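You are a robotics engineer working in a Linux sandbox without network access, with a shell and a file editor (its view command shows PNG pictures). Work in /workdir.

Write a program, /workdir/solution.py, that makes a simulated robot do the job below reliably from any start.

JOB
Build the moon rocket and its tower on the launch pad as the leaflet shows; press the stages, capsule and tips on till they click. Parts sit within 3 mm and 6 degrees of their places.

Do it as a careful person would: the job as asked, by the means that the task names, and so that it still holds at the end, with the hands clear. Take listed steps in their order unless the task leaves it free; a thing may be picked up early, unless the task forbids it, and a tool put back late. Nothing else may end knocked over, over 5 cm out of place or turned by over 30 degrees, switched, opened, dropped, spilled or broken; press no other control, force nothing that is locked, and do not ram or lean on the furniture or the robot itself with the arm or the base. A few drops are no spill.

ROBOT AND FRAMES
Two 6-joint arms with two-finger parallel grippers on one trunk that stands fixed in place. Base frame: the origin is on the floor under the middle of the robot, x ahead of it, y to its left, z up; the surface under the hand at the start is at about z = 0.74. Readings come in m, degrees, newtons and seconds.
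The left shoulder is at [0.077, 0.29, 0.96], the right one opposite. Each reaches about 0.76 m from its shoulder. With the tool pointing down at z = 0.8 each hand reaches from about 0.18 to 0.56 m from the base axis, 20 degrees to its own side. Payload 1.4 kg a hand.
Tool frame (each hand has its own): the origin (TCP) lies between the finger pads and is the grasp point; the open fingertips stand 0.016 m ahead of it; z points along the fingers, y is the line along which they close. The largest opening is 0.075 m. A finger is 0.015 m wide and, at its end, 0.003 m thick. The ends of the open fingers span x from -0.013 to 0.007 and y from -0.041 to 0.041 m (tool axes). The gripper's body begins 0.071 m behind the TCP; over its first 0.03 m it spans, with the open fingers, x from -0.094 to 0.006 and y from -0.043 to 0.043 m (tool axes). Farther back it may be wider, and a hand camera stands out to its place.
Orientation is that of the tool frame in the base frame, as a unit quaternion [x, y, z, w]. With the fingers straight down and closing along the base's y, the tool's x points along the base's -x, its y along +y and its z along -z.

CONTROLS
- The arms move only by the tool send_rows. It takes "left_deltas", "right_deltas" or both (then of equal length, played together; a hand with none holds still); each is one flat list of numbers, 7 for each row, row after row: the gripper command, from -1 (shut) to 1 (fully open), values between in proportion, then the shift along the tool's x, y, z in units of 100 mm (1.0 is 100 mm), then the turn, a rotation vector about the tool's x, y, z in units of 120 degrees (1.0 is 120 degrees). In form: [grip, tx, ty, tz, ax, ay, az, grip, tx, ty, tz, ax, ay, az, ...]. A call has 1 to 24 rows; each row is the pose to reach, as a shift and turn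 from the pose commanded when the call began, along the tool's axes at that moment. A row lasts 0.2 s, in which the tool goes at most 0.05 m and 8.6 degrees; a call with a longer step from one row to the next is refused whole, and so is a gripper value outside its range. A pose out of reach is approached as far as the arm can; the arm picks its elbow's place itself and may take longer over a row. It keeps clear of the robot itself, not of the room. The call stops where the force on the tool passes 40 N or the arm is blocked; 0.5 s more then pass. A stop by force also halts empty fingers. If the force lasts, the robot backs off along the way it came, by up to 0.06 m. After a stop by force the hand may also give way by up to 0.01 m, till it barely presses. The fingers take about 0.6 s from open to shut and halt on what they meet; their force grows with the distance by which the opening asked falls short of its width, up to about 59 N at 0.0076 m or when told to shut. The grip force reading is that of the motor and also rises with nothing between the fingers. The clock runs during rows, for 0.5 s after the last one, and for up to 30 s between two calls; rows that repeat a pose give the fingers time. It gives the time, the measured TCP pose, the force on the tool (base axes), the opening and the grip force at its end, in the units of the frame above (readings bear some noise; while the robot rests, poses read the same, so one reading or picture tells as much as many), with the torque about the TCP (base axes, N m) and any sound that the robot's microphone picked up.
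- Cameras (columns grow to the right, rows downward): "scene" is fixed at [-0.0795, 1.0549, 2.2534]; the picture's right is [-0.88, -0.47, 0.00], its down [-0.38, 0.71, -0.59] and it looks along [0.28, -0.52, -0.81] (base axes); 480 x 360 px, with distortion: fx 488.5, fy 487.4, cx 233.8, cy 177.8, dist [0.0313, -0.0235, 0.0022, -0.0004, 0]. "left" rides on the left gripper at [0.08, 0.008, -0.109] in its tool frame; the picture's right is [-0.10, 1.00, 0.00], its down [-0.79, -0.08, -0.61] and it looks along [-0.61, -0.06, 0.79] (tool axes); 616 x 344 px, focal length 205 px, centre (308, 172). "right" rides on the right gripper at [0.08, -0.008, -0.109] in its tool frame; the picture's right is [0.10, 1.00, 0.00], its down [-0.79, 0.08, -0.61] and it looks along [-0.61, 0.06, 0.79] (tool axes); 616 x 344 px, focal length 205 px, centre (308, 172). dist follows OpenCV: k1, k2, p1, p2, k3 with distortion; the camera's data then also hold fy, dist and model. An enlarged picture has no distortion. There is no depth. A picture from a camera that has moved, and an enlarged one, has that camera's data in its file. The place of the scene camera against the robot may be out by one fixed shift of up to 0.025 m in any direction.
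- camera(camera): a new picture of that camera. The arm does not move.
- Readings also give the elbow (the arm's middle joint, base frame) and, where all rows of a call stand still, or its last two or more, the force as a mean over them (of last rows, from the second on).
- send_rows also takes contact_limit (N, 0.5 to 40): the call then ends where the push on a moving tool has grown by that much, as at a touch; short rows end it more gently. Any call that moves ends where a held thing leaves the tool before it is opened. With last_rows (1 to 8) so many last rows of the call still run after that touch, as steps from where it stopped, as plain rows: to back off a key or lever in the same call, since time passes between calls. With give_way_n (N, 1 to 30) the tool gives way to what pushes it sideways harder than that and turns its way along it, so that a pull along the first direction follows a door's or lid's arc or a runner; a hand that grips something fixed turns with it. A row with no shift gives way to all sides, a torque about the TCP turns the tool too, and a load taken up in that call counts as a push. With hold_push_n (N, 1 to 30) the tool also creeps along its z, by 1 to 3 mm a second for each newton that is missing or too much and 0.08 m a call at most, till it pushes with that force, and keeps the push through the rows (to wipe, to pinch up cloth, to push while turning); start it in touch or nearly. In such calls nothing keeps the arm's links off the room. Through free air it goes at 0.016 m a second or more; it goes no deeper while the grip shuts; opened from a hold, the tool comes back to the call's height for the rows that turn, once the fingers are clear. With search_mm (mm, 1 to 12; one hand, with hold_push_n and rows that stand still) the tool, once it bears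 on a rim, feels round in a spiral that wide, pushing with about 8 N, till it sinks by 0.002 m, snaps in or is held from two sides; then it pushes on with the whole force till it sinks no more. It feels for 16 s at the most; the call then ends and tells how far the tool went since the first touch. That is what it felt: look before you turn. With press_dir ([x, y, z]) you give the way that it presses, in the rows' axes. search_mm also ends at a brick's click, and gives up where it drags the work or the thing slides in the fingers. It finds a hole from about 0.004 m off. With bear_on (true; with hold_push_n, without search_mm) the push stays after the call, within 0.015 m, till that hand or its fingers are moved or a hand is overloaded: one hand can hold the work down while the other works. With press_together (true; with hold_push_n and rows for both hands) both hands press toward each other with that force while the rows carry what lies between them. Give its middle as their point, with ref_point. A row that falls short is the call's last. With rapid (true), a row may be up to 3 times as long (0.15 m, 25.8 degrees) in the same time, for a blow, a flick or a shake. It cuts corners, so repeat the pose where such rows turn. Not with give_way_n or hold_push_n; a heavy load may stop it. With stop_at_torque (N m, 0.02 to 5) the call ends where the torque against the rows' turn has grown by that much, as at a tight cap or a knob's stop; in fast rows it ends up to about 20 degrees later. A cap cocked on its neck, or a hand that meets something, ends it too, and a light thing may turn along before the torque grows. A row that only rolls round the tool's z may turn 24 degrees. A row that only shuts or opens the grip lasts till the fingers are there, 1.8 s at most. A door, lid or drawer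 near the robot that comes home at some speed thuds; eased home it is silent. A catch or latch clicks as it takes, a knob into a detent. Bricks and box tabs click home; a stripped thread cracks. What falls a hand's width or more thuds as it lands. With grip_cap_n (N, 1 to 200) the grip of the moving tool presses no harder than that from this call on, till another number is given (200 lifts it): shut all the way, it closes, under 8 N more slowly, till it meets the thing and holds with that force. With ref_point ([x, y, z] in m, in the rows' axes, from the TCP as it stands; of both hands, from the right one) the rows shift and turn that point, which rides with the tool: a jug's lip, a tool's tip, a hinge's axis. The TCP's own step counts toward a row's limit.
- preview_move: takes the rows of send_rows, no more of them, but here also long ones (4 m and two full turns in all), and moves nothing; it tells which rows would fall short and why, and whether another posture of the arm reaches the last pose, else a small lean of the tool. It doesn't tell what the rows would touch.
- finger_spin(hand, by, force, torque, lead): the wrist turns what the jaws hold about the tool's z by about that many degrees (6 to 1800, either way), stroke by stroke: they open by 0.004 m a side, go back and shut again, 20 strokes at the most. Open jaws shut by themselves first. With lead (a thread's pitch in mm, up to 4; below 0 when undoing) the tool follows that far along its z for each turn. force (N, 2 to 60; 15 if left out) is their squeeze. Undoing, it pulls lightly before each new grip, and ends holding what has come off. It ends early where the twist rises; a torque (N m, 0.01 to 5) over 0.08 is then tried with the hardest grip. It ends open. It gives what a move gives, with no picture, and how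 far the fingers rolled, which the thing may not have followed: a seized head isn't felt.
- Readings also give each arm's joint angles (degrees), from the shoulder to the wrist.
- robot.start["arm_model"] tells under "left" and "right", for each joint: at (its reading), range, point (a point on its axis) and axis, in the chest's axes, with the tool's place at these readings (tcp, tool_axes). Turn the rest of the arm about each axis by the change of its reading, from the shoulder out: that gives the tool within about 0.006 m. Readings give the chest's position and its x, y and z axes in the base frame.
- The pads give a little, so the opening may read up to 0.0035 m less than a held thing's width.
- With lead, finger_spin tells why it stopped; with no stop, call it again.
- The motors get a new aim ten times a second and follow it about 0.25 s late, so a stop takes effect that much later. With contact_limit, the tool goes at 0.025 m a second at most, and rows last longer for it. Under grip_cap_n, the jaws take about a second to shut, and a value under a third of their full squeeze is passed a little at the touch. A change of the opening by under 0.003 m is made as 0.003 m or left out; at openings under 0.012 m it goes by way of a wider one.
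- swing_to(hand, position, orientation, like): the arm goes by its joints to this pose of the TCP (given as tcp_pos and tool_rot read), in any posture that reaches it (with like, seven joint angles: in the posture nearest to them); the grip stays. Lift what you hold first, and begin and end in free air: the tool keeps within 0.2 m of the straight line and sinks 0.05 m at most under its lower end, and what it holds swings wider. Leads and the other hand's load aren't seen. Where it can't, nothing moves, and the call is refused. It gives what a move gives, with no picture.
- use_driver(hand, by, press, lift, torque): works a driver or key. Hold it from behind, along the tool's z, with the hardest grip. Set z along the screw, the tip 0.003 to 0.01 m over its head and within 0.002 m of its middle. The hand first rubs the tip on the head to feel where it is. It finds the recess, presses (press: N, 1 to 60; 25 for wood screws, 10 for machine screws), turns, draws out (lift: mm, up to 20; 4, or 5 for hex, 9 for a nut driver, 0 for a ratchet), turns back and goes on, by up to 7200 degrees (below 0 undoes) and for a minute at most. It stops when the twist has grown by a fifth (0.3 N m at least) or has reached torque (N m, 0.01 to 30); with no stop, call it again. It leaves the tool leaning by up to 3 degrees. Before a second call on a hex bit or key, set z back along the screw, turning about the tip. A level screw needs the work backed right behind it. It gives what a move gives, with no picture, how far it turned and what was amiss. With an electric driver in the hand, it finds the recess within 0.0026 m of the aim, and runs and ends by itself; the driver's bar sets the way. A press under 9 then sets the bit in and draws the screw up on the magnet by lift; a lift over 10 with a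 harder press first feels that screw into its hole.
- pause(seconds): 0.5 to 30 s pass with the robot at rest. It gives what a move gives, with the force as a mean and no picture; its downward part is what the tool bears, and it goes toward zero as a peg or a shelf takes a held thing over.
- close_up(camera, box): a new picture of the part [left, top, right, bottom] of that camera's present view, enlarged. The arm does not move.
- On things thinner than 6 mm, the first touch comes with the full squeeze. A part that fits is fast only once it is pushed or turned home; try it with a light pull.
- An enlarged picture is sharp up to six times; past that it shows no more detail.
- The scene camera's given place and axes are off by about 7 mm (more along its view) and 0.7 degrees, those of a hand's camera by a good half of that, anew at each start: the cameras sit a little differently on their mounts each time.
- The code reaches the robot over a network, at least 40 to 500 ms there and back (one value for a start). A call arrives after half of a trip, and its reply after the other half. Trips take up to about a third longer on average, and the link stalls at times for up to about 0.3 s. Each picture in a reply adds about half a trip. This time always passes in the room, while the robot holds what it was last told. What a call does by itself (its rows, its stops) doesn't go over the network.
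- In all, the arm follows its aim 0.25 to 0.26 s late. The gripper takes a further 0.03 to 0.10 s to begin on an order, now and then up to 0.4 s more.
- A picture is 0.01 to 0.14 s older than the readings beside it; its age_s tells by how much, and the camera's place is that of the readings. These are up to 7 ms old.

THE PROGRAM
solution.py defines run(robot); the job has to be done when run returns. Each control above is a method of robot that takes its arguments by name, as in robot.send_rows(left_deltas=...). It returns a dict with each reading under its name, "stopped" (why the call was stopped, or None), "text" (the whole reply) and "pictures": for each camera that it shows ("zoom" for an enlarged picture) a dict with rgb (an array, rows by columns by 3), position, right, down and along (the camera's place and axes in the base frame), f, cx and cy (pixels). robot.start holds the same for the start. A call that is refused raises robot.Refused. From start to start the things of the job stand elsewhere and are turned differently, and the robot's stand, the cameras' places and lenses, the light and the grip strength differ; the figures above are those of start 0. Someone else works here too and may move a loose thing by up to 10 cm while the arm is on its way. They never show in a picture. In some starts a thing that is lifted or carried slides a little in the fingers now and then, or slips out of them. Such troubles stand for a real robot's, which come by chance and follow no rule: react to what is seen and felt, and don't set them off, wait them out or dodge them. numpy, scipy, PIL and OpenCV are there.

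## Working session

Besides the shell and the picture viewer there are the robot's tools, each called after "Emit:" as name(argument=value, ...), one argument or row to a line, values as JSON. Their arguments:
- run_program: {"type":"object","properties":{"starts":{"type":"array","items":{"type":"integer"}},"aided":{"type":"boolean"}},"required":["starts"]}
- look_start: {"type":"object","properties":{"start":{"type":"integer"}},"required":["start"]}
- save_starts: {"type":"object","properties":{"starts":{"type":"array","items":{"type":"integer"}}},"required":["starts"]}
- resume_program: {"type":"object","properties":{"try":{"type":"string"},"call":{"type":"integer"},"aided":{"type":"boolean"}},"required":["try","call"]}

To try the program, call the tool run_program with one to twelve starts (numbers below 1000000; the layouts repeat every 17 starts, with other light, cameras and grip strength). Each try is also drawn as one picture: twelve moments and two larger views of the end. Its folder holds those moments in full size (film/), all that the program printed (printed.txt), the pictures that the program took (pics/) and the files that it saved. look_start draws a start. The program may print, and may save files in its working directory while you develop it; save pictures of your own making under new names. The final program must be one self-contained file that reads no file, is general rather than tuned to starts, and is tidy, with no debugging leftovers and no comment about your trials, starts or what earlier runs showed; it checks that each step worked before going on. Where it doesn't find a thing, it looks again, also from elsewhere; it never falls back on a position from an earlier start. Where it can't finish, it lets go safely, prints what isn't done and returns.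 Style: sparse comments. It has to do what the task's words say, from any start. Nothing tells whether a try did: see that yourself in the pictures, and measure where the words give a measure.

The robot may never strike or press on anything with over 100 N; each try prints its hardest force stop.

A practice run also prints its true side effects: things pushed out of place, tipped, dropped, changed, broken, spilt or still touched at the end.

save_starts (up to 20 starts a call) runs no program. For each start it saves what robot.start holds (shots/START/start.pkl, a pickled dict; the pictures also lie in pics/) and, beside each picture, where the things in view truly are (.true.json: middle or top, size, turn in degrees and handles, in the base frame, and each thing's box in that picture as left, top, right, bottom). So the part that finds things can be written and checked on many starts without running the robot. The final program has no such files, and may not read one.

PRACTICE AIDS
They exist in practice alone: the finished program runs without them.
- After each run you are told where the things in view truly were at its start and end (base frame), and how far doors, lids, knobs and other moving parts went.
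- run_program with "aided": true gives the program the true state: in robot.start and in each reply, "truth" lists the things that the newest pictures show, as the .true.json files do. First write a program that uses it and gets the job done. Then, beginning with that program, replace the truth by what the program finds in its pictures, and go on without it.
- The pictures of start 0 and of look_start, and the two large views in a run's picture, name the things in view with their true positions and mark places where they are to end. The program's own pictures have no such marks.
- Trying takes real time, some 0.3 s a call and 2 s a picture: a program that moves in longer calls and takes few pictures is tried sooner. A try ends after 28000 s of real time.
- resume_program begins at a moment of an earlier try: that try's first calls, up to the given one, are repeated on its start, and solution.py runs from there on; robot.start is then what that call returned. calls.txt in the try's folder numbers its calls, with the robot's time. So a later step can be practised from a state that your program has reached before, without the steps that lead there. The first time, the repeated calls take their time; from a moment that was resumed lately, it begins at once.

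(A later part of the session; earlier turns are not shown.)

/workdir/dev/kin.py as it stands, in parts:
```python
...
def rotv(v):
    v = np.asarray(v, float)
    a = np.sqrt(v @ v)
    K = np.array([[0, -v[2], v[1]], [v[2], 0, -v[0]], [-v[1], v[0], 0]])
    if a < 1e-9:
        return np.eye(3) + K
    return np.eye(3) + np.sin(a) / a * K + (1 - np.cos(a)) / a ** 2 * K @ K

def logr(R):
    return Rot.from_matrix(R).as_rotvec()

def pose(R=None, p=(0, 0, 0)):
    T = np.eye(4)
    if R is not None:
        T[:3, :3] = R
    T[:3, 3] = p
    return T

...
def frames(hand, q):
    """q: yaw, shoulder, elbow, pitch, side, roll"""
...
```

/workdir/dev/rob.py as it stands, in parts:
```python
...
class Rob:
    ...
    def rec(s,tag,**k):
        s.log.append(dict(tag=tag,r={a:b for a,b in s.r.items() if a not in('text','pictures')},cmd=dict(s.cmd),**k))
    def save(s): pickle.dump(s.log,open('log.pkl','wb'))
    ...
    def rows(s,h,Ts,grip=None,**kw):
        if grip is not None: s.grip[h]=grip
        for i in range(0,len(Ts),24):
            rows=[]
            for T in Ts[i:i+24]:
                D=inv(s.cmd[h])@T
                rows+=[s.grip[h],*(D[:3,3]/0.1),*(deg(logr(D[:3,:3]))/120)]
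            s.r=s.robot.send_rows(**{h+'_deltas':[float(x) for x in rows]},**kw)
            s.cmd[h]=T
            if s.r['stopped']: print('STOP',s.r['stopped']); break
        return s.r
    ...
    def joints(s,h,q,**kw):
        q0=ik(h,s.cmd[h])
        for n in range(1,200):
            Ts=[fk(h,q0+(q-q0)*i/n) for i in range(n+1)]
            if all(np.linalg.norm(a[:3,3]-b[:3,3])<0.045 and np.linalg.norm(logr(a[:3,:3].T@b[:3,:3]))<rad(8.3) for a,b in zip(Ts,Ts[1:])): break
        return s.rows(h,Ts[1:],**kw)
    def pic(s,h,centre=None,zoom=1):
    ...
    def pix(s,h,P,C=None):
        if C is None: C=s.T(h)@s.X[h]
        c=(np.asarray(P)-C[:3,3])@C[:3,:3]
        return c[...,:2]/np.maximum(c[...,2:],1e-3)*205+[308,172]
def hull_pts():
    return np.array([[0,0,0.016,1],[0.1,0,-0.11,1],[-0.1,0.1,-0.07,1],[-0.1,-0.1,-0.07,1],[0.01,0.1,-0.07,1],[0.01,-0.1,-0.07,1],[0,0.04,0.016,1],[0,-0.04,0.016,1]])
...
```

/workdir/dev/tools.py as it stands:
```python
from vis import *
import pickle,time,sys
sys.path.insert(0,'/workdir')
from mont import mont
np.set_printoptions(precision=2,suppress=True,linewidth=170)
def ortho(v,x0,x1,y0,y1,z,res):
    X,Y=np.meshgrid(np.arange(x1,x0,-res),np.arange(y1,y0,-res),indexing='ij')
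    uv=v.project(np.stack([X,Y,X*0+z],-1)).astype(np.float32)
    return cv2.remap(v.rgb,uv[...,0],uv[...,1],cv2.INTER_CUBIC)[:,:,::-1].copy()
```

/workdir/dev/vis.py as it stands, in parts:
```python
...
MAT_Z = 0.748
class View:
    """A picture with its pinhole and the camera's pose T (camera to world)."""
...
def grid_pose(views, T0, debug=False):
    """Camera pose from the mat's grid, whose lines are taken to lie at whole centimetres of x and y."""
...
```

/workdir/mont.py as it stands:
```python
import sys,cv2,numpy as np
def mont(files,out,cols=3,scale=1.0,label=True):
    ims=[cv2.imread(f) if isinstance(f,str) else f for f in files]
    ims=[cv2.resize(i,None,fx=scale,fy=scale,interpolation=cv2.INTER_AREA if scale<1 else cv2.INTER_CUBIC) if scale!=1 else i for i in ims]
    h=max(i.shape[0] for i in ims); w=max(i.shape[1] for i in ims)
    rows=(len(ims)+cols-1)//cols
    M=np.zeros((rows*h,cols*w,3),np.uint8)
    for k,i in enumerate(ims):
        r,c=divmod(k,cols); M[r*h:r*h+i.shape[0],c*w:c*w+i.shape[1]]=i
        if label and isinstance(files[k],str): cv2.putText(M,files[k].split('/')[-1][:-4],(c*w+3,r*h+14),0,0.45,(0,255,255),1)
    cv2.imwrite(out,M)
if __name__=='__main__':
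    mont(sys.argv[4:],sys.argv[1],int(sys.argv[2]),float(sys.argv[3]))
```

```bash
cd /workdir/dev; cat > t2.py <<'EOF'
from tools import *
from rob import *
out={}
for s in (9,1,4):
    L=pickle.load(open(f'../runs/006_start{s}/log.pkl','rb'))
    rows=[]
    for x in L:
        vs=[View(p) for p in x['pics']]; h=x['h']
        o=grid_pose(vs,vs[0].T)
        if o is None: continue
        T,i=o
        rows.append(dict(h=h,C=vs[0].T,T=T,i=i,tcp=tcp(x['r'],h),cmd=x['cmd'][h],j=x['r'][h+'_joint angles']))
    out[s]=rows
    print(s,len(rows),np.array([r['i']['share'] for r in rows]))
pickle.dump(out,open('grid006.pkl','wb'))
for r in out[9][:12]+out[9][-8:]:
    C,T=r['C'],r['T']; q=ik(r['h'],r['tcp'])
    print(r['h'][0],deg(q).round(0),deg(q-ik(r['h'],r['cmd'])).round(1),((T[:3,3]-C[:3,3])*1000).round(1),deg(logr(T[:3,:3]@C[:3,:3].T)),r['i']['phase'],r['i']['contrast'].round(1))
EOF
python3 t2.py
```

```text
9 60 [0.95 0.97 0.91 0.96 0.97 0.93 0.31 0.94 0.95 0.97 0.41 0.96 0.96 0.97 0.96 0.96 0.98 0.97 0.93 0.96 0.98 0.97 0.97 0.97 0.97 0.96 0.94 0.93 0.95
 0.97 0.97 0.98 0.95 0.96 0.97 0.97 0.98 0.4  0.96 0.96 0.98 0.96 0.97 0.98 0.98 0.93 0.98 0.98 0.98 0.41 0.96 0.83 0.98 0.95 0.98 0.95 0.99 0.97
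 0.97 0.36]
1 60 [0.96 0.97 0.96 0.95 0.93 0.86 0.93 0.92 0.93 0.91 0.93 0.92 0.96 0.93 0.95 0.94 0.89 0.96 0.98 0.93 0.95 0.9  0.94 0.91 0.96 0.96 0.95 0.95 0.9
 0.92 0.77 0.98 0.96 0.97 0.95 0.98 0.86 0.96 0.96 0.96 0.99 0.98 0.98 0.98 0.95 0.98 0.98 0.89 0.98 0.97 0.98 0.96 0.9  0.98 0.98 0.97 0.42 0.97
 0.98 0.93]
4 60 [0.96 0.97 0.97 0.99 0.96 0.97 0.95 0.98 0.97 0.97 0.94 0.97 0.96 0.96 0.97 0.97 0.98 0.99 0.97 0.94 0.97 0.34 0.97 0.97 0.98 0.97 0.98 0.95 0.34
 0.97 0.95 0.98 0.94 0.95 0.42 0.98 0.97 0.96 0.94 0.35 0.98 0.98 0.3  0.96 0.96 0.32 0.97 0.96 0.98 0.98 0.98 0.98 0.97 0.98 0.97 0.96 0.31 0.96
 0.98 0.92]
l [ 38.  -6. 118.  41.  24. -21.] [-0.2  0.7 -0.6  0.6 -0.5  0.4] [-1.5  1.5 -3.7] [ 0.94 -2.57 -2.41] [4 0] [5.4 1.2]
l [-41.  14.  77.  63.  13. -20.] [-0.  -0.3  0.3 -0.4  0.4  0.1] [ 3.2 -4.3 -3.7] [-1.32 -1.88 -2.36] [0 0] [6.9 1. ]
l [-24.  23.  78.  61. -32. -29.] [-0.2 -0.6  0.   0.2  0.8  0.4] [ 4.1  3.1 -1.7] [-1.   -1.49 -2.85] [0 4] [5.1 1.1]
l [ 26.  12.  85.  53.   7. -61.] [-0.1  0.8 -0.5  0.5 -0.2  0.8] [-3.6 -5.  -0.7] [ 0.59 -2.01 -2.49] [4 0] [4.6 1.4]
l [-33.  11.  84.  78.  22.  11.] [ 0.5  0.7  0.5 -0.3 -0.5 -0.2] [-2.4 -5.  -4.8] [-1.6  -1.93 -1.98] [4 3] [6.7 1.1]
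l [-11.  -1. 101.  49.  11.  21.] [-0.4  0.5 -0.4  0.4  0.3 -0.4] [ 1.7 -4.5 -1.5] [-0.94 -2.26 -2.76] [4 3] [5.1 1. ]
l [ 38. -12. 114.  52.  31. -11.] [-0.5  0.4 -0.2 -0.4 -0.9  0.5] [ -4.7   0.1 -19.2] [ -4.29 -14.27  -5.46] [1 4] [1.1 1.4]
l [-33.  -4.  98.  67. -10.   5.] [ 0.4 -0.7  0.6 -0.7  0.9 -0.1] [-1.9 -3.6 -2.8] [-1.54 -1.63 -2.48] [4 3] [6.7 1. ]
l [-24. -14. 119.  56. -18.  13.] [-0.   0.4 -0.7  0.7  0.8  0. ] [ 0.2 -3.  -2.2] [-1.41 -1.64 -2.87] [4 3] [5.2 1.1]
l [ -7. -17. 134.  15. -22.  74.] [-0.4  0.5 -0.5  0.7  0.6 -0.6] [3.3 4.9 2. ] [-0.57 -1.6  -3.25] [4 1] [4.1 1. ]
l [-35.   0.  98.  70.  16.  32.] [ 0.3 -0.7  1.  -0.7 -0.5  0.3] [ -0.9  -0.8 -16.6] [-11.46   1.8   -5.6 ] [1 2] [5.4 1. ]
l [-18. -10. 122.  36.  34. -19.] [-0.3  0.5 -0.6  0.7 -0.7  0.4] [-3.7 -1.8 -3.6] [-0.85 -2.65 -2.3 ] [4 3] [6.1 1.2]
r [ 45.   2. 100.  32.  15.  85.] [-0.3 -0.7  0.8  0.5 -0.5 -0.4] [ -1.9   1.9 -10.3] [-2.32 -0.23 -0.42] [4 4] [4.3 1. ]
r [ 18. -25. 123.  44. -10.  -7.] [-0.1  0.6 -0.7 -0.6 -0.1  0.1] [ 0.6 -3.9 -3.4] [-1.88  0.03 -0.17] [0 3] [4.9 1.1]
r [ 15.  -7. 115.  26.  -9.  87.] [ 0.1 -0.5  1.   0.3 -0.3 -0.5] [  1.1   4.6 -10.6] [-1.93 -0.04 -0.29] [0 1] [3.5 1.1]
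r [53.  5. 89. 49. 16. -7.] [-0.2 -0.5  0.7 -0.4 -0.6  0.5] [-2.   4.6 -1.1] [-2.32 -0.11 -0.37] [4 4] [3.9 1.2]
r [ 34.  54.  30.  78. -15. -56.] [ 0.1 -0.4 -0.4  0.   0.6  0.3] [-4.7  3.8 -3.2] [-1.63 -0.29  0.25] [4 4] [3.9 1.1]
r [ 37.  30.  71.  63.  26. -52.] [-0.2  1.  -0.6  0.4 -0.6 -0.4] [-3.1  2.2 -2.1] [-1.92  1.21 -0.13] [4 1] [3.8 1.3]
r [ 14.  14.  93.  77. -21. -99.] [ 0.2  0.7 -0.4 -0.3  0.2  0.1] [-1.5 -1.6 -3.7] [-0.78 -0.3   0.58] [0 0] [4.  1.1]
r [ 12.  -2. 100.  37. -35. -83.] [ 0.3  0.5 -0.4  0.4  0.6 -0.3] [ -0.1  -3.6 -43.4] [ 9.74 -0.68 -2.84] [1 1] [3.8 1.1]
```

```bash
cd /workdir/dev; cat > t3.py <<'EOF'
from tools import *
from rob import *
from scipy.optimize import least_squares
out=pickle.load(open('grid006.pkl','rb'))
MASS=[0,1.47,0.98,0.47,0.4,0.8]
def gtorque(h,q):
    F=frames(h,q); P=[f[1] for f in F]
    com=[P[1],(P[1]+P[2])/2,(P[2]+P[3])/2,(P[3]+P[4])/2,P[4]+0.02*F[5][0][:,2],P[4]+0.07*F[5][0][:,2]+0.01*F[5][0][:,0]]
    return np.array([sum(np.cross(com[k]-P[j],[0,0,-9.81*MASS[k]])@F[j][2] for k in range(j,6)) for j in range(6)])
def model(p,r,use):
    h=r['h']; q=r['q']
    dq=p[6:12]*use[0]+p[18:24]*r['tau']*use[1]+p[24:30]*r['sg']*use[2]+(p[30:36]*np.sin(q)+p[36:42]*np.cos(q))*use[3]
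    B=pose(None,BASE[h])@pose(rotv(p[3:6]),p[:3])@pose(None,-BASE[h])
    return B@fk(h,q+dq)@inv(fk(h,q))@r['C']@pose(rotv(p[15:18]),p[12:15])
for s,rows in out.items():
  for h in BASE:
    rs=[r for r in rows if r['h']==h and r['i']['share']>0.8]
    X=np.mean([inv(r['tcp'])@r['C'] for r in rs],0)
    for r in rs:
        r['q']=ik(h,r['tcp']); r['tau']=gtorque(h,r['q']); r['sg']=np.clip((ik(h,r['cmd'])-r['q'])/rad(0.5),-1,1)
        r['xo']=-((r['i']['phase'][0]+2)%5-2)*0.01
    for use in ((0,0,0,0),(1,0,0,0),(1,1,0,0),(1,1,1,0),(1,1,1,1)):
        def res(p,wy):
            o=[]
            for r in rs:
                M=model(p,r,use); d=r['T'][:3,3]-M[:3,3]; d[0]=(d[0]-r['i']['phase'][0]*0.01+0.025)%0.05-0.025; d[1]=((d[1]+0.005)%0.01-0.005)*wy
                o.append(np.r_[d*1000,deg(logr(r['T'][:3,:3]@M[:3,:3].T))*4])
            return np.r_[np.ravel(o),p*10]
        best=None
        for x0 in (-0.02,0,0.02):
            p=np.zeros(42); p[0]=x0
            f=least_squares(res,p,args=(0,),loss='soft_l1',max_nfev=8)
            if best is None or f.cost<best.cost: best=f
        p=best.x
        e=res(p,1)[:-42].reshape(-1,6); p[1]+=np.angle(np.exp(2j*np.pi*e[:,1]/10).sum())/2/np.pi*0.01
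        p=least_squares(res,p,args=(1,),loss='soft_l1',max_nfev=8).x
        e=res(p,1)[:-42].reshape(-1,6); e[:,3:]/=4
        print(s,h,use,'rms',e.std(0))
        if use==(1,1,1,0): print('   base',p[:3]*1000,deg(p[3:6]),'off',deg(p[6:12]),'\n   cam',p[12:15]*1000,deg(p[15:18]),'grav',deg(p[18:24]),'lash',deg(p[24:30]))
EOF
time python3 t3.py
```

```text
9 left (0, 0, 0, 0) rms [1.02 2.12 2.13 0.42 0.43 0.25]
9 left (1, 0, 0, 0) rms [0.34 0.59 0.39 0.16 0.19 0.17]
9 left (1, 1, 0, 0) rms [0.28 0.54 0.26 0.06 0.08 0.17]
9 left (1, 1, 1, 0) rms [0.2  0.27 0.24 0.05 0.06 0.05]
   base [ 5.22  1.94 -1.98] [-0.02 -0.92 -0.72] off [-0.72  0.4  -0.59 -1.76  0.89  0.21] 
   cam [ 2.75 -0.46 -0.05] [-0.43 -0.42  0.44] grav [0.   0.05 0.07 0.32 0.68 0.17] lash [-0.22 -0.03  0.01  0.02 -0.09 -0.07]
9 left (1, 1, 1, 1) rms [0.18 0.25 0.23 0.04 0.05 0.05]
9 right (0, 0, 0, 0) rms [0.72 1.29 1.47 0.21 0.24 0.22]
9 right (1, 0, 0, 0) rms [0.54 0.66 0.54 0.13 0.13 0.14]
9 right (1, 1, 0, 0) rms [0.5  0.63 0.35 0.04 0.07 0.13]
9 right (1, 1, 1, 0) rms [0.28 0.33 0.33 0.04 0.05 0.04]
   base [-3.04  4.21 -1.55] [ 0.05 -0.3  -0.84] off [-0.84 -0.25 -0.08  0.87  0.5  -0.99] 
   cam [-3.73 -1.97  5.3 ] [ 0.21  0.86 -0.84] grav [-0.    0.04  0.02  0.32  0.85  0.87] lash [-0.3  -0.04 -0.01 -0.02 -0.06 -0.05]
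9 right (1, 1, 1, 1) rms [0.28 0.32 0.31 0.03 0.04 0.04]
1 left (0, 0, 0, 0) rms [1.4  2.29 3.25 1.23 0.5  0.22]
1 left (1, 0, 0, 0) rms [0.49 0.62 0.59 0.19 0.23 0.16]
1 left (1, 1, 0, 0) rms [0.49 0.59 0.34 0.06 0.08 0.16]
1 left (1, 1, 1, 0) rms [0.46 0.46 0.29 0.06 0.07 0.1 ]
   base [-90.55  -4.61  -6.1 ] [-0.24 -0.79 -0.09] off [-0.09  0.17 -0.35  2.91 -0.67  2.16] 
   cam [ 3.83 -1.86  2.25] [ 0.06 -1.1   1.99] grav [ 0.    0.05  0.    0.48  0.72 -0.01] lash [-0.21 -0.04 -0.    0.02 -0.09 -0.08]
1 left (1, 1, 1, 1) rms [0.38 0.46 0.29 0.05 0.06 0.09]
1 right (0, 0, 0, 0) rms [1.   1.68 1.34 0.5  0.25 0.26]
1 right (1, 0, 0, 0) rms [0.54 0.78 0.6  0.14 0.15 0.16]
1 right (1, 1, 0, 0) rms [0.5  0.7  0.32 0.06 0.07 0.14]
1 right (1, 1, 1, 0) rms [0.4  0.49 0.21 0.05 0.05 0.07]
   base [ 2.49 -2.57 -2.87] [ 0.03 -0.52 -0.18] off [-0.18 -0.3  -0.57  1.22 -1.05  1.02] 
   cam [ 4.22 -0.57  7.02] [-0.29 -0.65  0.59] grav [0.   0.05 0.09 0.27 0.95 0.05] lash [-0.23 -0.06 -0.02 -0.04 -0.05 -0.07]
1 right (1, 1, 1, 1) rms [0.37 0.44 0.2  0.04 0.04 0.07]
4 left (0, 0, 0, 0) rms [1.43 1.5  2.08 0.97 0.32 0.43]
4 left (1, 0, 0, 0) rms [0.43 0.69 0.42 0.17 0.19 0.18]
4 left (1, 1, 0, 0) rms [0.38 0.7  0.29 0.07 0.07 0.15]
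4 left (1, 1, 1, 0) rms [0.25 0.34 0.25 0.05 0.06 0.05]
   base [ 1.32  1.73 -2.72] [ 0.06 -1.58  0.13] off [ 0.13  0.7   0.16  1.    1.65 -0.87] 
   cam [-1.64  2.23  5.68] [ 0.04 -0.02  0.02] grav [-0.    0.04  0.08  0.31  0.61  1.09] lash [-0.25 -0.06 -0.02 -0.   -0.1  -0.04]
4 left (1, 1, 1, 1) rms [0.21 0.33 0.25 0.04 0.06 0.05]
4 right (0, 0, 0, 0) rms [2.06 2.39 6.97 1.32 1.33 0.59]
4 right (1, 0, 0, 0) rms [0.38 0.63 0.55 0.12 0.13 0.15]
4 right (1, 1, 0, 0) rms [0.28 0.62 0.26 0.05 0.05 0.12]
4 right (1, 1, 1, 0) rms [0.29 0.46 0.19 0.04 0.03 0.08]
   base [ 3.21  4.71 -5.21] [ 0.15 -0.91  0.18] off [ 0.18  0.19 -0.05  3.13  2.67 -0.54] 
   cam [-2.34 -0.34 -2.17] [ 0.19  0.56 -0.51] grav [-0.    0.04 -0.02  0.36  0.91  0.61] lash [-0.21 -0.05 -0.03 -0.03 -0.08 -0.05]
4 right (1, 1, 1, 1) rms [0.27 0.43 0.18 0.03 0.03 0.07]
real	3m37.928s
user	4m37.957s
sys	0m0.137s
```

```bash
cd /workdir/dev; cat > kin.py <<'EOF'
import numpy as np
from scipy.spatial.transform import Rotation as Rot

rad, deg = np.radians, np.degrees
norm = np.linalg.norm
EX, EY, EZ = np.eye(3)
MM = 0.001


def unit(v):
    v = np.asarray(v, float)
    return v / np.maximum(norm(v, axis=-1, keepdims=True), 1e-12)


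def rotv(v):
    return Rot.from_rotvec(np.asarray(v, float)).as_matrix()


def logr(R):
    return Rot.from_matrix(R).as_rotvec()


def turn(axis, angle):
    """Rotation (4x4) about the coordinate axis 0, 1 or 2; the angle may be an array."""
    angle = np.asarray(angle, float)
    T = np.zeros(angle.shape + (4, 4))
    i, j = (axis + 1) % 3, (axis + 2) % 3
    T[..., axis, axis] = T[..., 3, 3] = 1
    T[..., i, i] = T[..., j, j] = np.cos(angle)
    T[..., j, i] = np.sin(angle)
    T[..., i, j] = -np.sin(angle)
    return T


def pose(R=None, p=(0, 0, 0)):
    R, p = np.eye(3) if R is None else np.asarray(R), np.asarray(p, float)
    T = np.zeros(np.broadcast_shapes(R.shape[:-2], p.shape[:-1]) + (4, 4))
    T[..., :3, :3], T[..., :3, 3], T[..., 3, 3] = R, p, 1
    return T


def shift(x=0.0, y=0.0, z=0.0):
    return pose(None, np.stack(np.broadcast_arrays(x, y, z), -1))


def inv(T):
    Rt = np.swapaxes(T[..., :3, :3], -1, -2)
    return pose(Rt, -(Rt @ T[..., :3, 3:])[..., 0])


def apply(T, P):
    return np.asarray(P) @ np.swapaxes(T[..., :3, :3], -1, -2) + (T[..., None, :3, 3] if T.ndim > 2 else T[:3, 3])


def twist(v):
    return pose(rotv(v[3:]), v[:3])


def gap(A, B):
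    """Shift and rotation vector, in world axes, that take the pose A to B."""
    return np.r_[B[:3, 3] - A[:3, 3], logr(B[:3, :3] @ A[:3, :3].T)]


def moved(T, v):
    return pose(rotv(v[3:]) @ T[:3, :3], T[:3, 3] + v[:3])


def frame_z(z, x_hint, p):
    z = unit(z)
    y = unit(np.cross(z, x_hint))
    return pose(np.stack([np.cross(y, z), y, z + 0 * y], -1), p)


def wrap(a, period=2 * np.pi):
    return (a + period / 2) % period - period / 2


UPPER, FORE, FORE_OFF, WRIST, TOOL, TOOL_OFF = 0.264, 0.245, 0.06, 0.0737, 0.1666, 0.044
BASE = {'left': np.array([0.06, 0.3, 0.96]), 'right': np.array([0.06, -0.3, 0.96])}
SIDE = {'left': 1, 'right': -1}
Q_MIN, Q_MAX = rad([-148, -88, 16, -88, -88, -118]), rad([148, 118, 175, 88, 88, 118])
AXES = (2, 1, 1, 1, 0, 2)
LINKS = [shift(0.02), shift(z=UPPER), shift(-FORE_OFF, 0, FORE), shift(z=WRIST), shift(z=TOOL), shift(TOOL_OFF)]


def frames(hand, q):
    """Frames of the six joints (yaw, shoulder, elbow, pitch, side, roll) and of the TCP."""
    T, out = pose(None, BASE[hand]), []
    for j in range(6):
        T = T @ turn(AXES[j], q[..., j])
        out.append(T)
        T = T @ LINKS[j]
    return out + [T]


def fk(hand, q):
    return frames(hand, q)[-1]


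def jacobian(hand, q, point=None):
    F = frames(hand, q)
    point = F[6][:3, 3] if point is None else point
    axes = np.array([F[j][:3, AXES[j]] for j in range(6)])
    return np.vstack([np.cross(axes, point - np.array([f[:3, 3] for f in F[:6]])).T, axes.T])


def ik(hand, T):
    """Joint angles, elbow up; NaN where the pose is out of reach."""
    z = T[..., :3, 2]
    w = T[..., :3, 3] - TOOL_OFF * T[..., :3, 0] - TOOL * z - BASE[hand]
    yaw = np.arctan2(w[..., 1], w[..., 0])
    ahead = z[..., 0] * np.cos(yaw) + z[..., 1] * np.sin(yaw)
    side = np.arcsin(np.clip(z[..., 0] * np.sin(yaw) - z[..., 1] * np.cos(yaw), -1, 1))
    pitch = wrap(np.arctan2(ahead, z[..., 2]) - 2.2) + 2.2
    r = np.hypot(w[..., 0], w[..., 1]) - 0.02 - WRIST * np.sin(pitch)
    h = w[..., 2] - WRIST * np.cos(pitch)
    fore = np.hypot(FORE, FORE_OFF)
    c = (r * r + h * h - UPPER ** 2 - fore ** 2) / (2 * UPPER * fore)
    bend = np.where(np.abs(c) <= 1, np.arccos(np.clip(c, -1, 1)), np.nan)
    shoulder = np.arctan2(r, h) - np.arctan2(fore * np.sin(bend), UPPER + fore * c)
    elbow = bend + np.arctan2(FORE_OFF, FORE)
    M = inv(turn(2, yaw) @ turn(1, pitch) @ turn(0, side)) @ T
    return np.stack([yaw, shoulder, elbow, pitch - shoulder - elbow, side, np.arctan2(M[..., 1, 0], M[..., 0, 0])], -1)


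def joint_room(q):
    return np.nan_to_num(np.minimum(q - Q_MIN, Q_MAX - q), nan=-1).min(-1)


def q_to_reading(hand, q):
    s, d = SIDE[hand], deg(q)
    return [float(a) for a in (-s * d[0], d[1], 0.0, d[2], d[3], 90 - s * d[4], -s * d[5])]


def tcp(r, hand):
    return pose(Rot.from_quat(r[hand + '_tool_rot']).as_matrix(), r[hand + '_tcp_pos'])


LINK_MASS = (0, 1.47, 0.98, 0.47, 0.4, 0.8)


def weight_torque(hand, q):
    F = frames(hand, q)
    P, x, z = [f[:3, 3] for f in F], F[5][:3, 0], F[5][:3, 2]
    com = np.array([P[1], (P[1] + P[2]) / 2, (P[2] + P[3]) / 2, (P[3] + P[4]) / 2, P[4] + 0.02 * z, P[4] + 0.07 * z + 0.01 * x])
    pull = -9.81 * np.array(LINK_MASS)[:, None] * EZ
    return np.array([np.cross(com[j:] - P[j], pull[j:]).sum(0) @ F[j][:3, AXES[j]] for j in range(6)])


class Calibration:
    """Where an arm and its camera truly are, given the readings: fitted to camera poses seen on the mat."""
    MEAN = np.r_[0, 0, -0.003, 0, rad(-0.8), 0, np.zeros(12), rad([0, 0.045, 0.05, 0.33, 0.75, 0.5]), rad([-0.23, -0.05, -0.02, -0.01, -0.08, -0.06])]
    SPREAD = np.r_[0.02, 0.006, 0.004, rad([0.3, 0.6, 2.5]), rad([0.01, 0.5, 0.5, 2.2, 1.8, 1.5]), [0.004] * 3, rad([0.5, 0.7, 0.7]),
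                   rad([0.001, 0.01, 0.03, 0.08, 0.15, 0.4]), rad([0.05, 0.02, 0.02, 0.02, 0.03, 0.02])]
    NOISE = np.r_[0.0004, 0.0005, 0.0004, rad([0.06, 0.06, 0.08])]

    def __init__(self, hand):
        self.hand, self.p, self.seen = hand, self.MEAN.copy(), []
        self.cov = np.diag(self.SPREAD ** 2)

    def bend(self, q, lag, load=None):
        """The transform that takes a pose as read to the true one."""
        p, load = self.p, weight_torque(self.hand, q) if load is None else load
        at = pose(None, BASE[self.hand])
        return at @ twist(p[:6]) @ inv(at) @ fk(self.hand, q + p[6:12] + p[18:24] * load + p[24:30] * lag) @ inv(fk(self.hand, q))

    def camera(self, q, lag, C_read, load=None):
        return self.bend(q, lag, load) @ C_read @ twist(self.p[12:18])

    def slopes(self, q, lag, C, load):
        J = jacobian(self.hand, q, C[:3, 3])
        arm = C[:3, 3] - BASE[self.hand]
        base = np.block([[np.eye(3), np.cross(np.eye(3), arm).T], [np.zeros((3, 3)), np.eye(3)]])
        return np.hstack([base, J, np.kron(np.eye(2), C[:3, :3]), J * load, J * lag])

    def doubt(self, q, lag, C):
        J = self.slopes(q, lag, C, weight_torque(self.hand, q))
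        return np.sqrt(np.diag(J @ self.cov @ J.T) + self.NOISE ** 2)

    def add(self, q, lag, C_read, C_seen, x_period):
        self.seen.append((q, lag, C_read, C_seen, x_period, weight_torque(self.hand, q)))
        self.fit()

    def fit(self):
        for with_y in (0, 1) if len(self.seen) < 12 else (1,):
            for _ in range(2):
                H = np.diag(self.SPREAD ** -2.0)
                g = H @ (self.MEAN - self.p)
                rows = []
                for q, lag, C_read, C_seen, x_period, load in self.seen:
                    C = self.camera(q, lag, C_read, load)
                    rows.append((gap(C, C_seen), self.slopes(q, lag, C, load), x_period))
                centre = np.angle(sum(np.exp(2j * np.pi * e[1] / 0.01) for e, _, _ in rows)) / (2 * np.pi) * 0.01
                for e, J, x_period in rows:
                    e[0], e[1] = wrap(e[0], x_period), wrap(e[1] - centre, 0.01) + centre
                    w = self.NOISE ** -2.0 * np.r_[1, with_y, 1, 1, 1, 1]
                    if len(rows) > 5:
                        w = w / np.sqrt(1 + (e / self.NOISE / 3) ** 2)
                    H += (J.T * w) @ J
                    g += J.T @ (w * e)
                self.cov = np.linalg.inv(H)
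                self.p = self.p + self.cov @ g
EOF
cat > t4.py <<'EOF'
from tools import *
out=pickle.load(open('grid006.pkl','rb'))
for s,rows in out.items():
  for h in BASE:
    rs=[r for r in rows if r['h']==h and r['i']['share']>0.8]
    X=np.array([(inv(r['tcp'])@r['C'])[:3,3] for r in rs])*1000
    cal=Calibration(h); E=[];D=[]; t0=time.time()
    for r in rs:
        q=ik(h,r['tcp']); lag=np.clip((ik(h,r['cmd'])-q)/rad(0.5),-1,1)
        T=r['T'].copy(); T[0,3]-=0.01*r['i']['phase'][0]
        C=cal.camera(q,lag,r['C']); e=gap(C,T); e[0]=wrap(e[0],0.05); e[1]=wrap(e[1],0.01)
        E.append(e); D.append(cal.doubt(q,lag,C))
        cal.add(q,lag,r['C'],T,0.05)
    E=np.array(E)*np.r_[[1000]*3,[57.3]*3];D=np.array(D)*np.r_[[1000]*3,[57.3]*3]
    print(s,h,'X',X.mean(0),X.std(0),'%.1fs'%(time.time()-t0),'rms late',np.sqrt((E[8:]**2).mean(0)))
    print('   y err',E[1:8,1],'sd',D[1:8,1])
EOF
python3 t4.py
```

```text
9 left X [  80.06    8.47 -110.65] [0.7  0.77 0.47] 0.3s rms late [0.23 0.35 0.24 0.06 0.09 0.06]
   y err [ 0.38 -0.7  -0.68 -0.87  0.86 -0.29 -0.37] sd [6.19 2.76 1.12 0.75 0.68 0.62 0.61]
9 right X [  79.86   -7.61 -109.32] [0.5  0.48 0.32] 0.3s rms late [0.37 0.41 0.45 0.05 0.06 0.05]
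   y err [-3.14 -0.12  0.26 -0.46 -0.25 -0.31  0.32] sd [4.66 3.37 0.79 0.78 0.66 0.68 0.59]
1 left X [  80.32    8.09 -110.28] [0.48 0.47 0.31] 0.4s rms late [0.56 0.63 0.51 0.06 0.11 0.12]
   y err [-1.1   1.61 -0.24 -0.86 -0.1  -0.34 -0.26] sd [2.91 2.37 0.72 0.76 1.   0.6  0.61]
1 right X [  80.     -7.65 -109.19] [0.31 0.3  0.3 ] 0.3s rms late [0.6  0.51 0.29 0.06 0.07 0.09]
   y err [-2.72 -4.11 -1.38 -0.42 -0.17 -0.26  0.43] sd [7.1  1.67 1.16 0.81 0.7  0.65 0.71]
4 left X [  80.4     7.65 -110.55] [0.64 0.71 0.34] 0.3s rms late [0.37 0.44 0.33 0.08 0.08 0.05]
   y err [ 0.2   1.16 -0.94 -0.19  0.35  0.15  0.27] sd [2.84 1.26 0.73 0.94 0.64 0.64 0.56]
4 right X [  80.14   -7.64 -109.72] [0.56 0.45 0.31] 0.3s rms late [0.38 0.56 0.28 0.05 0.04 0.09]
   y err [ 3.01 -2.77 -0.22 -0.17  0.97 -0.74 -0.89] sd [8.13 2.2  0.74 1.18 0.62 0.65 0.88]
```

```bash
cd /workdir/dev; python3 - <<'EOF'
s=open('rob.py').read()
s=s[:s.index('def hull_pts')]
s=s.replace("QMIN","Q_MIN").replace("QMAX","Q_MAX")
s+='''
def box_pts(x0,x1,y0,y1,z0,z1,step=0.02):
    ax=[np.linspace(a,b,max(2,int(np.ceil((b-a)/step))+1)) for a,b in((x0,x1),(y0,y1),(z0,z1))]
    return np.stack(np.meshgrid(*ax),-1).reshape(-1,3)
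HULL=np.vstack([box_pts(-0.015,0.01,-0.045,0.045,0,0.016),box_pts(-0.05,0.01,-0.06,0.06,-0.04,-0.03),box_pts(-0.1,0.01,-0.085,0.085,-0.11,-0.065,0.03),box_pts(0.055,0.115,-0.04,0.04,-0.15,-0.085,0.03),box_pts(-0.09,0.0,-0.05,0.05,-0.25,-0.13,0.04)])
def free(h,T,truth,tw,m=0.025):
    P=apply(T,HULL)
    d=P[...,2]-0.748
    for t in truth:
        c=np.array(t['centre']); s=t['size']
        r=np.hypot(s[0],s[1])/2 if t['tilt']<45 else max(s)/2+0.005
        d=np.minimum(d,np.maximum(norm(P[...,:2]-c[:2],axis=-1)-r,P[...,2]-t['foot_top_z'][1]))
    d=np.minimum(d,np.maximum(tw[0]+0.08-P[...,0]+0.25*(P[...,2]-0.74),P[...,2]-1.05))
    d=np.minimum(d,np.maximum(P[...,0]-0.14,P[...,2]-0.95))
    return d.min(-1)>m
def viewpoints(R,h,P,n,rng,dist=(0.16,0.3),elev=(10,90)):
    az=rng.uniform(-np.pi,np.pi,n); el=rad(rng.uniform(*elev,n)); d=rng.uniform(*dist,n)
    dirn=np.c_[np.cos(az)*np.cos(el),np.sin(az)*np.cos(el),np.sin(el)]
    C=frame_z(-dirn,unit(rng.normal(size=(n,3))),P+dirn*d[:,None])@turn(0,-rad(rng.uniform(18,30,n)))@turn(1,rad(rng.uniform(-25,25,n)))
    T=C@inv(R.X[h]); q=ik(h,T); ok=joint_room(q)>0.08
    return T[ok],q[ok],dirn[ok],d[ok]
'''
open('rob.py','w').write(s)
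EOF
cat > ../solution.py <<'EOF'
import sys
sys.path.insert(0,'/workdir/dev')
from rob import *
def run(robot):
    R=Rob(robot)
    rng=np.random.default_rng(1)
    truth=R.truth
    tw=np.array([t for t in truth if t['name']=='launch tower'][0]['centre'])
    G=np.stack(np.meshgrid(np.linspace(tw[0]-0.26,tw[0]+0.03,12),np.linspace(tw[1]-0.22,tw[1]+0.55,30),[MAT_Z]),-1).reshape(-1,3)
    def gridpic(h):
        C=R.T(h)@R.X[h]; uv=R.pix(h,G,C); d=norm(G-C[:3,3],axis=1)
        ok=(uv[:,0]>20)&(uv[:,0]<596)&(uv[:,1]>10)&(uv[:,1]<150)
        if ok.sum()<3: return R.pic(h,[308,100],1.7)
        return R.pic(h,np.average(uv[ok],axis=0,weights=d[ok]**-5),1.8)
    def goto(h,q):
        q0=ik(h,R.cmd[h]); a=np.linspace(0,1,16)[1:,None]
        for k in range(300):
            via=None if k==0 else np.r_[(q0[0]+q[0])/2,rad([10,85,50]),0,(q0[5]+q[5])/2]+rng.normal(size=6)*0.35
            path=q0+(q-q0)*a if via is None else np.vstack([q0+(via-q0)*a,via+(q-via)*a])
            if (joint_room(path)>0.03).all() and free(h,fk(h,path),truth,tw,0.018).all():
                if via is not None: R.joints(h,via)
                R.joints(h,q); return True
        return False
    R.joints('right',rad([-60,0,85,70,0,0]))
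    done=set()
    for h in ('left','right'):
        R.joints(h,rad([0,10,85,75,0,0]))
        for t in sorted(truth,key=lambda t:t['centre'][1]):
            P=np.array(t['centre']); nm=t['name']
            if (P[1]>0.07)!=(h=='left') or (nm in done and 'tip' not in nm): continue
            big=max(t['size'])>0.09
            T,q,dirn,d=viewpoints(R,h,P,20000,rng,(0.2,0.3) if big else (0.15,0.25),(15,90))
            ok=free(h,T,truth,tw); T,q,dirn,d=T[ok],q[ok],dirn[ok],d[ok]
            got=[]
            for k in range(2 if nm in done else 6 if 'pad' in nm else 5):
                if len(q)==0: break
                sc=dirn[:,2]*1.5 if not got else np.min([norm(dirn-g,axis=1) for g in got],0)
                i=np.argmax(sc-2*d)
                got.append(dirn[i])
                if not goto(h,q[i]): continue
                pics=[gridpic(h)]
                z=min(6,344/205*d[i]/(max(t['size'])*1.25+0.02))
                pics.append(R.pic(h,R.pix(h,P),max(z,1.01)))
                if big:
                    if 'pad' in nm: pts=[P,P+rotv([0,0,rad(t['yaw'])])@[0.07,0.05,0]]
                    else:
                        pts=[P+[0,0,s*max(t['size'])*0.36] for s in (-1,1)] if t['tilt']<45 and 'yoke' not in nm else []
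                    for p in pts: pics.append(R.pic(h,R.pix(h,p),min(6,344/205*d[i]/0.085)))
                R.rec('look',h=h,name=nm,thing=t,pics=pics)
            done.add(nm)
        goto(h,rad([60*SIDE[h],0,85,70,0,0]))
    for g in (1,0,-1):
      for h in BASE:
        R.rows(h,[R.cmd[h]]*4,grip=g)
        R.rec('fingers',h=h,pics=[R.pic(h,[308,200],2),R.pic(h,[308,160],4)])
    R.save()
EOF
```

```text
(no output)
```

Emit:
run_program(
  starts=[7,8],
  aided=true,
)

```text
start 7: the program ran to its end; ended at 406 s after 289 calls; force stops 0; side effects: rk tower broken; picture: runs/007_start7/film.png
truly, at the start (base frame, m): launch pad middle [0.463, 0.173, 0.764], turned -1.0 degrees; tail unit middle [0.351, 0.39, 0.772], turned -4.0 degrees; tail fin middle [0.414, 0.383, 0.775], turned -91.0 degrees; short booster pair middle [0.631, 0.238, 0.816], turned 172.0 degrees; tail fin middle [0.416, 0.458, 0.775], turned -91.0 degrees; short booster pair middle [0.347, 0.62, 0.752], turned 154.0 degrees; booster yoke middle [0.427, -0.086, 0.755], turned 141.0 degrees; launch tower middle [0.595, -0.056, 0.833], turned -91.0 degrees; first stage middle [0.589, 0.394, 0.77], turned 2.0 degrees; red booster tip middle [0.618, -0.25, 0.759], turned 50.0 degrees; red booster tip middle [0.596, -0.186, 0.759], turned -153.0 degrees; red booster tip middle [0.389, 0.045, 0.759], turned -95.0 degrees; red booster tip middle [0.401, -0.172, 0.759], turned -176.0 degrees; second stage middle [0.502, -0.231, 0.768], turned -119.0 degrees; crew capsule middle [0.664, -0.158, 0.762], turned 168.0 degrees; nose spike middle [0.377, -0.232, 0.755], turned 156.0 degrees
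truly, at the end (base frame, m): launch pad middle [0.463, 0.173, 0.764], turned -1.0 degrees; tail unit middle [0.351, 0.39, 0.772], turned -4.0 degrees; tail fin middle [0.414, 0.383, 0.775], turned -91.0 degrees; short booster pair middle [0.631, 0.238, 0.816], turned 172.0 degrees; tail fin middle [0.416, 0.458, 0.775], turned -91.0 degrees; short booster pair middle [0.347, 0.62, 0.752], turned 154.0 degrees; booster yoke middle [0.427, -0.085, 0.755], turned 141.0 degrees; launch tower middle [-8.529, 26.364, -59.919], turned -94.0 degrees; first stage middle [0.589, 0.394, 0.77], turned 2.0 degrees; red booster tip middle [0.618, -0.25, 0.759], turned 50.0 degrees; red booster tip middle [0.596, -0.186, 0.759], turned -153.0 degrees; red booster tip middle [0.389, 0.045, 0.759], turned -95.0 degrees; red booster tip middle [0.401, -0.172, 0.759], turned -176.0 degrees; second stage middle [0.502, -0.231, 0.768], turned -119.0 degrees; crew capsule middle [0.664, -0.158, 0.762], turned 168.0 degrees; nose spike middle [0.377, -0.232, 0.756], turned 156.0 degrees
STOP stopped in row 12 (right hand): the arm was blocked; the commanded pose is now the measured one
STOP stopped in row 21 (right hand): the arm was blocked; the commanded pose is now the measured one

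start 8: the program ran to its end; ended at 414 s after 291 calls; force stops 3, the hardest at 57 N; side effects: rk booster0 broken; rk tower broken; picture: runs/007_start8/film.png
truly, at the start (base frame, m): launch pad middle [0.484, 0.076, 0.764], turned -3.0 degrees; tail unit middle [0.601, 0.202, 0.772], turned -107.0 degrees; tail fin middle [0.372, 0.31, 0.775], turned -90.0 degrees; short booster pair middle [0.331, 0.105, 0.816], turned 34.0 degrees; tail fin middle [0.372, 0.385, 0.775], turned -90.0 degrees; short booster pair middle [0.576, 0.416, 0.816], turned -114.0 degrees; booster yoke middle [0.315, -0.104, 0.755], turned -56.0 degrees; launch tower middle [0.562, -0.125, 0.833], turned -90.0 degrees; first stage middle [0.362, 0.461, 0.768], turned 92.0 degrees; red booster tip middle [0.425, -0.318, 0.759], turned -35.0 degrees; red booster tip middle [0.464, -0.332, 0.759], turned -131.0 degrees; red booster tip middle [0.268, 0.0, 0.751], turned -166.0 degrees; red booster tip middle [0.613, -0.045, 0.759], turned -119.0 degrees; second stage middle [0.335, -0.29, 0.768], turned -78.0 degrees; crew capsule middle [0.559, -0.242, 0.765], turned 42.0 degrees; nose spike middle [0.517, -0.05, 0.755], turned -14.0 degrees
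truly, at the end (base frame, m): launch pad middle [0.477, 0.083, 0.764], turned 3.0 degrees; tail unit middle [0.601, 0.202, 0.772], turned -107.0 degrees; tail fin middle [0.372, 0.31, 0.775], turned -90.0 degrees; short booster pair middle [-8.538, 17.246, -59.933], turned 24.0 degrees; tail fin middle [0.372, 0.385, 0.775], turned -90.0 degrees; short booster pair middle [0.576, 0.416, 0.816], turned -114.0 degrees; booster yoke middle [0.315, -0.104, 0.755], turned -56.0 degrees; launch tower middle [-8.532, 26.267, -59.919], turned -88.0 degrees; first stage middle [0.365, 0.462, 0.768], turned 50.0 degrees; red booster tip middle [0.425, -0.318, 0.759], turned -35.0 degrees; red booster tip middle [0.464, -0.332, 0.759], turned -131.0 degrees; red booster tip middle [0.268, 0.0, 0.751], turned -166.0 degrees; red booster tip middle [0.613, -0.045, 0.759], turned -119.0 degrees; second stage middle [0.335, -0.29, 0.768], turned -78.0 degrees; crew capsule middle [0.559, -0.242, 0.765], turned 42.0 degrees; nose spike middle [0.492, -0.038, 0.756], turned 153.0 degrees
STOP stopped in row 16 (right hand): the arm was blocked (hand on something outside); the commanded pose is now the measured one
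STOP stopped in row 13 (right hand): the force on the tool passed its limit at 57 N (the readings are from after the stop); the commanded pose is now the measured one
STOP stopped in row 11 (right hand): the force on the tool passed its limit at 46 N (the readings are from after the stop); the commanded pose is now the measured one
STOP stopped in row 7 (right hand): the arm was blocked (hand on something outside); the commanded pose is now the measured one
STOP stopped in row 9 (right hand): the force on the tool passed its limit at 40 N (the readings are from after the stop); the commanded pose is now the measured one
```

```bash
cd /workdir/dev; cat > t5.py <<'EOF'
from tools import *
for s in (7,8):
    L=pickle.load(open(f'../runs/007_start{s}/log.pkl','rb'))
    for k,x in enumerate(L):
        h=x['h']; e=gap(x['cmd'][h],tcp(x['r'],h))
        if norm(e[:3])>0.012 or x['r']['stopped'] : print(s,k,h,x.get('name'),x['r']['time'],e[:3]*1000,deg(e[3:]),deg(ik(h,x['cmd'][h])).round(0),x['r'][h+'_joint angles'],(x['r']['stopped'] or '')[:30])
EOF
python3 t5.py | cut -c1-220 | awk 'c[$1]++<5'
```

```text
7 26 right red booster tip 175.9 [-32.5  195.88  66.96] [ 9.81 -2.88 15.97] [ -8.  66.  42.  71. -13. 108.] [10.5, 57.8, 0.0, 45.7, 71.3, 67.7, 111.5] 
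7 27 right red booster tip 181.0 [-20.54 202.71  47.13] [10.23 -1.12 14.91] [-16.  49.  82.   8. -50. -29.] [3.5, 43.4, 0.0, 90.1, -7.4, 36.0, -11.4] 
7 28 right red booster tip 186.7 [-59.98 180.84  72.51] [ 9.71 -0.95 15.36] [ 20.  35. 115. -28.  37.  61.] [39.2, 26.7, 0.0, 108.3, -11.9, 126.3, 72.1] 
7 29 right red booster tip 192.3 [-38.27 205.94  69.61] [11.11 -1.85 15.42] [ 3. 49. 74. 20. 12. 17.] [21.8, 42.7, 0.0, 70.2, 27.3, 95.8, 25.9] 
7 30 right red booster tip 196.0 [-42.74 192.11  63.72] [ 9.01 -1.86 13.84] [  2.  46.  76.  29. -27. -85.] [20.3, 40.1, 0.0, 75.6, 26.7, 58.3, -75.3] 
8 29 right red booster tip 197.3 [-112.93   85.13   33.46] [13.74 11.8  13.66] [-30.  15. 156. -49. -44.  16.] [-30.6, -14.7, 0.0, 164.3, -2.1, 31.5, 6.6] 
8 30 right red booster tip 204.3 [-126.77  111.28   20.48] [13.85 12.19 13.53] [ -4.  23. 119.   3.  11.  41.] [7.3, 4.0, 0.0, 133.3, 19.4, 87.3, 46.1] 
8 31 right red booster tip 211.4 [-114.49   92.47   33.23] [14.59 10.95 13.89] [-20.  46.  86.  71.   2.  79.] [-11.8, 33.4, 0.0, 110.5, 73.6, 85.4, 69.0] 
8 32 right red booster tip 219.8 [-113.34   96.45   23.62] [13.54 11.69 13.33] [-25.  20. 132.  -7. -46. -45.] [-21.3, 5.1, 0.0, 143.0, 20.1, 33.2, -53.5] 
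8 33 right second stage 232.1 [-109.46   72.21   44.37] [14.38  9.95 14.14] [-19.  34. 106.  60.   7.  59.] [-11.5, 20.0, 0.0, 125.4, 67.1, 90.0, 47.5] 
```

View /workdir/runs/007_start7/film.png

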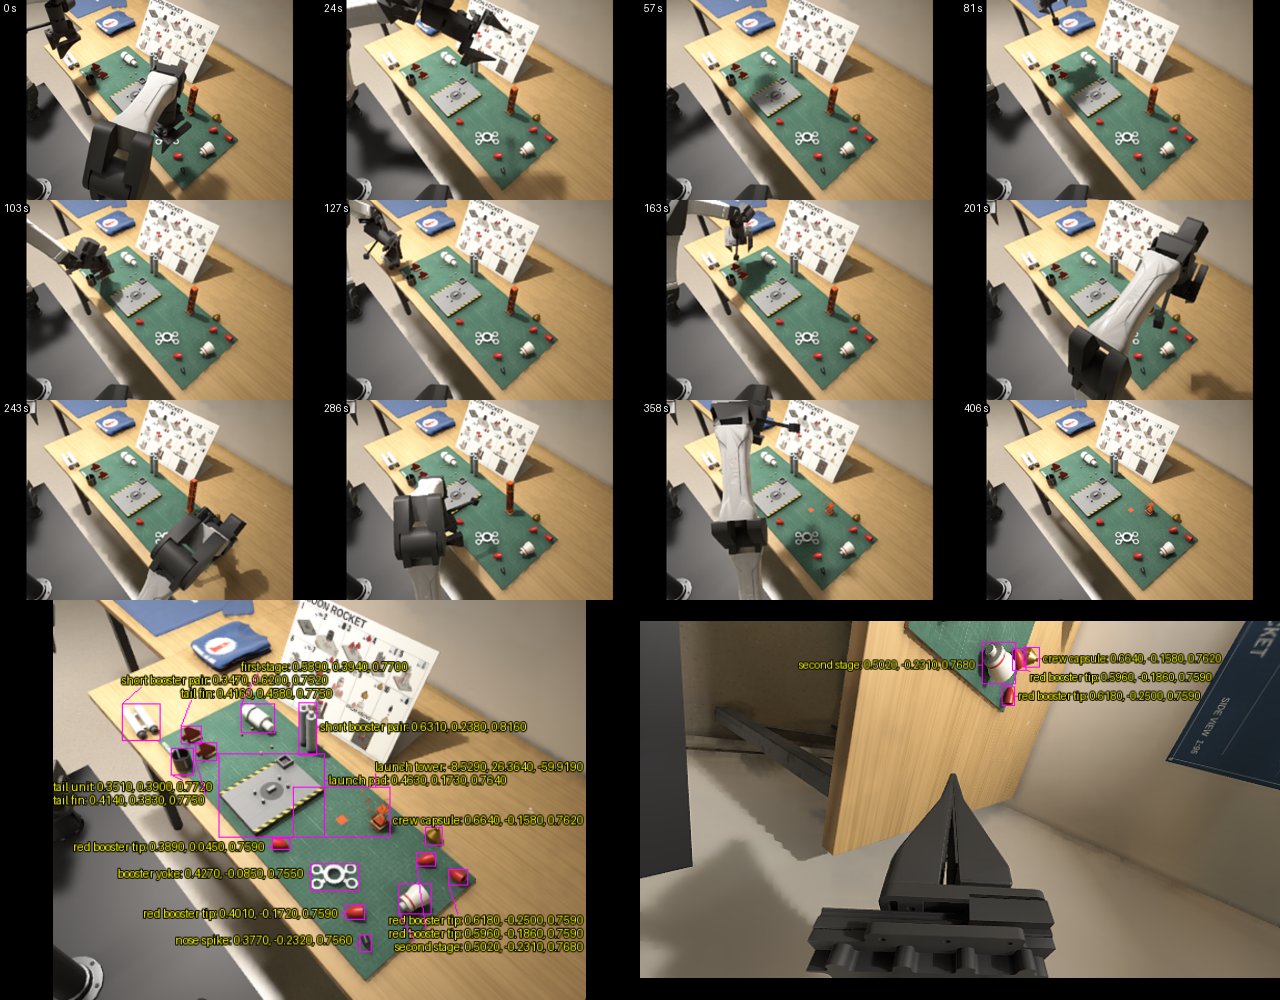

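```bash
cd /workdir/dev; python3 - <<'EOF'
s=open('rob.py').read()
s=s.replace("if s.r['stopped']: print('STOP',s.r['stopped']); break","if s.r['stopped']: print('STOP',s.r['stopped']); s.cmd[h]=s.T(h); break")
s+='''
def lag(h,T,cmd): return np.clip((ik(h,cmd)-ik(h,T))/rad(0.5),-1,1)
CALQ=[[0,0,105,55,0,0],[-30,10,85,70,20,60],[20,15,90,40,-25,-70],[-15,-10,125,25,10,30],[-35,20,70,75,-15,-40]]
def calibrate(R,h):
    cal=Calibration(h)
    for q in CALQ:
        s=SIDE[h]; R.joints(h,rad(q)*[s,1,1,1,s,s])
        G=np.array([[0.45,y,MAT_Z] for y in np.linspace(-0.25,0.45,30)]); uv=R.pix(h,G); ok=(uv[:,0]>20)&(uv[:,0]<596)&(uv[:,1]>0)&(uv[:,1]<150)
        c=np.average(uv[ok],axis=0,weights=norm(G-(R.T(h)@R.X[h])[:3,3],axis=1)[ok]**-5) if ok.any() else [308,80]
        vs=[View(R.pic(h,[c[0]+d,80],2.2)) for d in (-80,80)]
        qq=R.q(h); lg=lag(h,R.T(h),R.cmd[h])
        o=grid_pose(vs,cal.camera(qq,lg,vs[0].T_read))
        if o and o[1]['share']>0.75:
            T=o[0]; T[0,3]-=0.01*o[1]['phase'][0]; cal.add(qq,lg,vs[0].T_read,T,0.05)
    print(h,len(cal.seen),'calibrated')
    return cal
'''
open('rob.py','w').write(s)
EOF
python3 -c "
from rob import *
for q in CALQ: T=fk('left',rad(q)); print(T[:3,3],apply(T,HULL)[:,2].min())
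q=rad([10.5,57.8,45.7,71.3,-22.3,111.5]);T=fk('right',q);print(T,apply(T,[0.08,0,-0.109]),[f[:3,3] for f in frames('right',q)][2:])
for q in ([-50,15,85,75,0,0],): print(fk('left',rad(q)))
for q in ([-10,0,100,40,-45,-50],[-15,10,110,20,-50,-80]): 
    T=fk('right',rad(q)); print(T[:3,3],apply(T,[0.08,0,-0.109]),T[:3,:3]@[-0.61,0.06,0.79])
"

```

```text
[0.37 0.3  0.98] 0.9592325770802121
[0.36 0.1  1.02] 0.9963868364565599
[0.49 0.49 1.  ] 0.9665284338763779
[0.39 0.2  0.96] 0.9336836415861278
[0.38 0.09 1.03] 1.0060064096702217
[[ 0.17  0.99  0.01  0.56]
 [ 0.91 -0.16  0.39 -0.1 ]
 [ 0.38 -0.05 -0.92  0.89]
 [ 0.    0.    0.    1.  ]] [ 0.58 -0.07  1.02] [array([ 0.3 , -0.26,  1.1 ]), array([ 0.55, -0.21,  1.1 ]), array([ 0.55, -0.21,  1.03]), array([ 0.56, -0.14,  0.87]), array([ 0.56, -0.1 ,  0.89])]
[[-0.64  0.77  0.06  0.26]
 [ 0.76  0.64 -0.07  0.06]
 [-0.09  0.   -1.    0.99]
 [ 0.    0.    0.    1.  ]]
[ 0.46 -0.27  1.06] [ 0.38 -0.38  1.05] [0.55 0.83 0.07]
[ 0.51 -0.32  0.98] [ 0.46 -0.44  0.98] [ 0.32  0.95 -0.  ]
```

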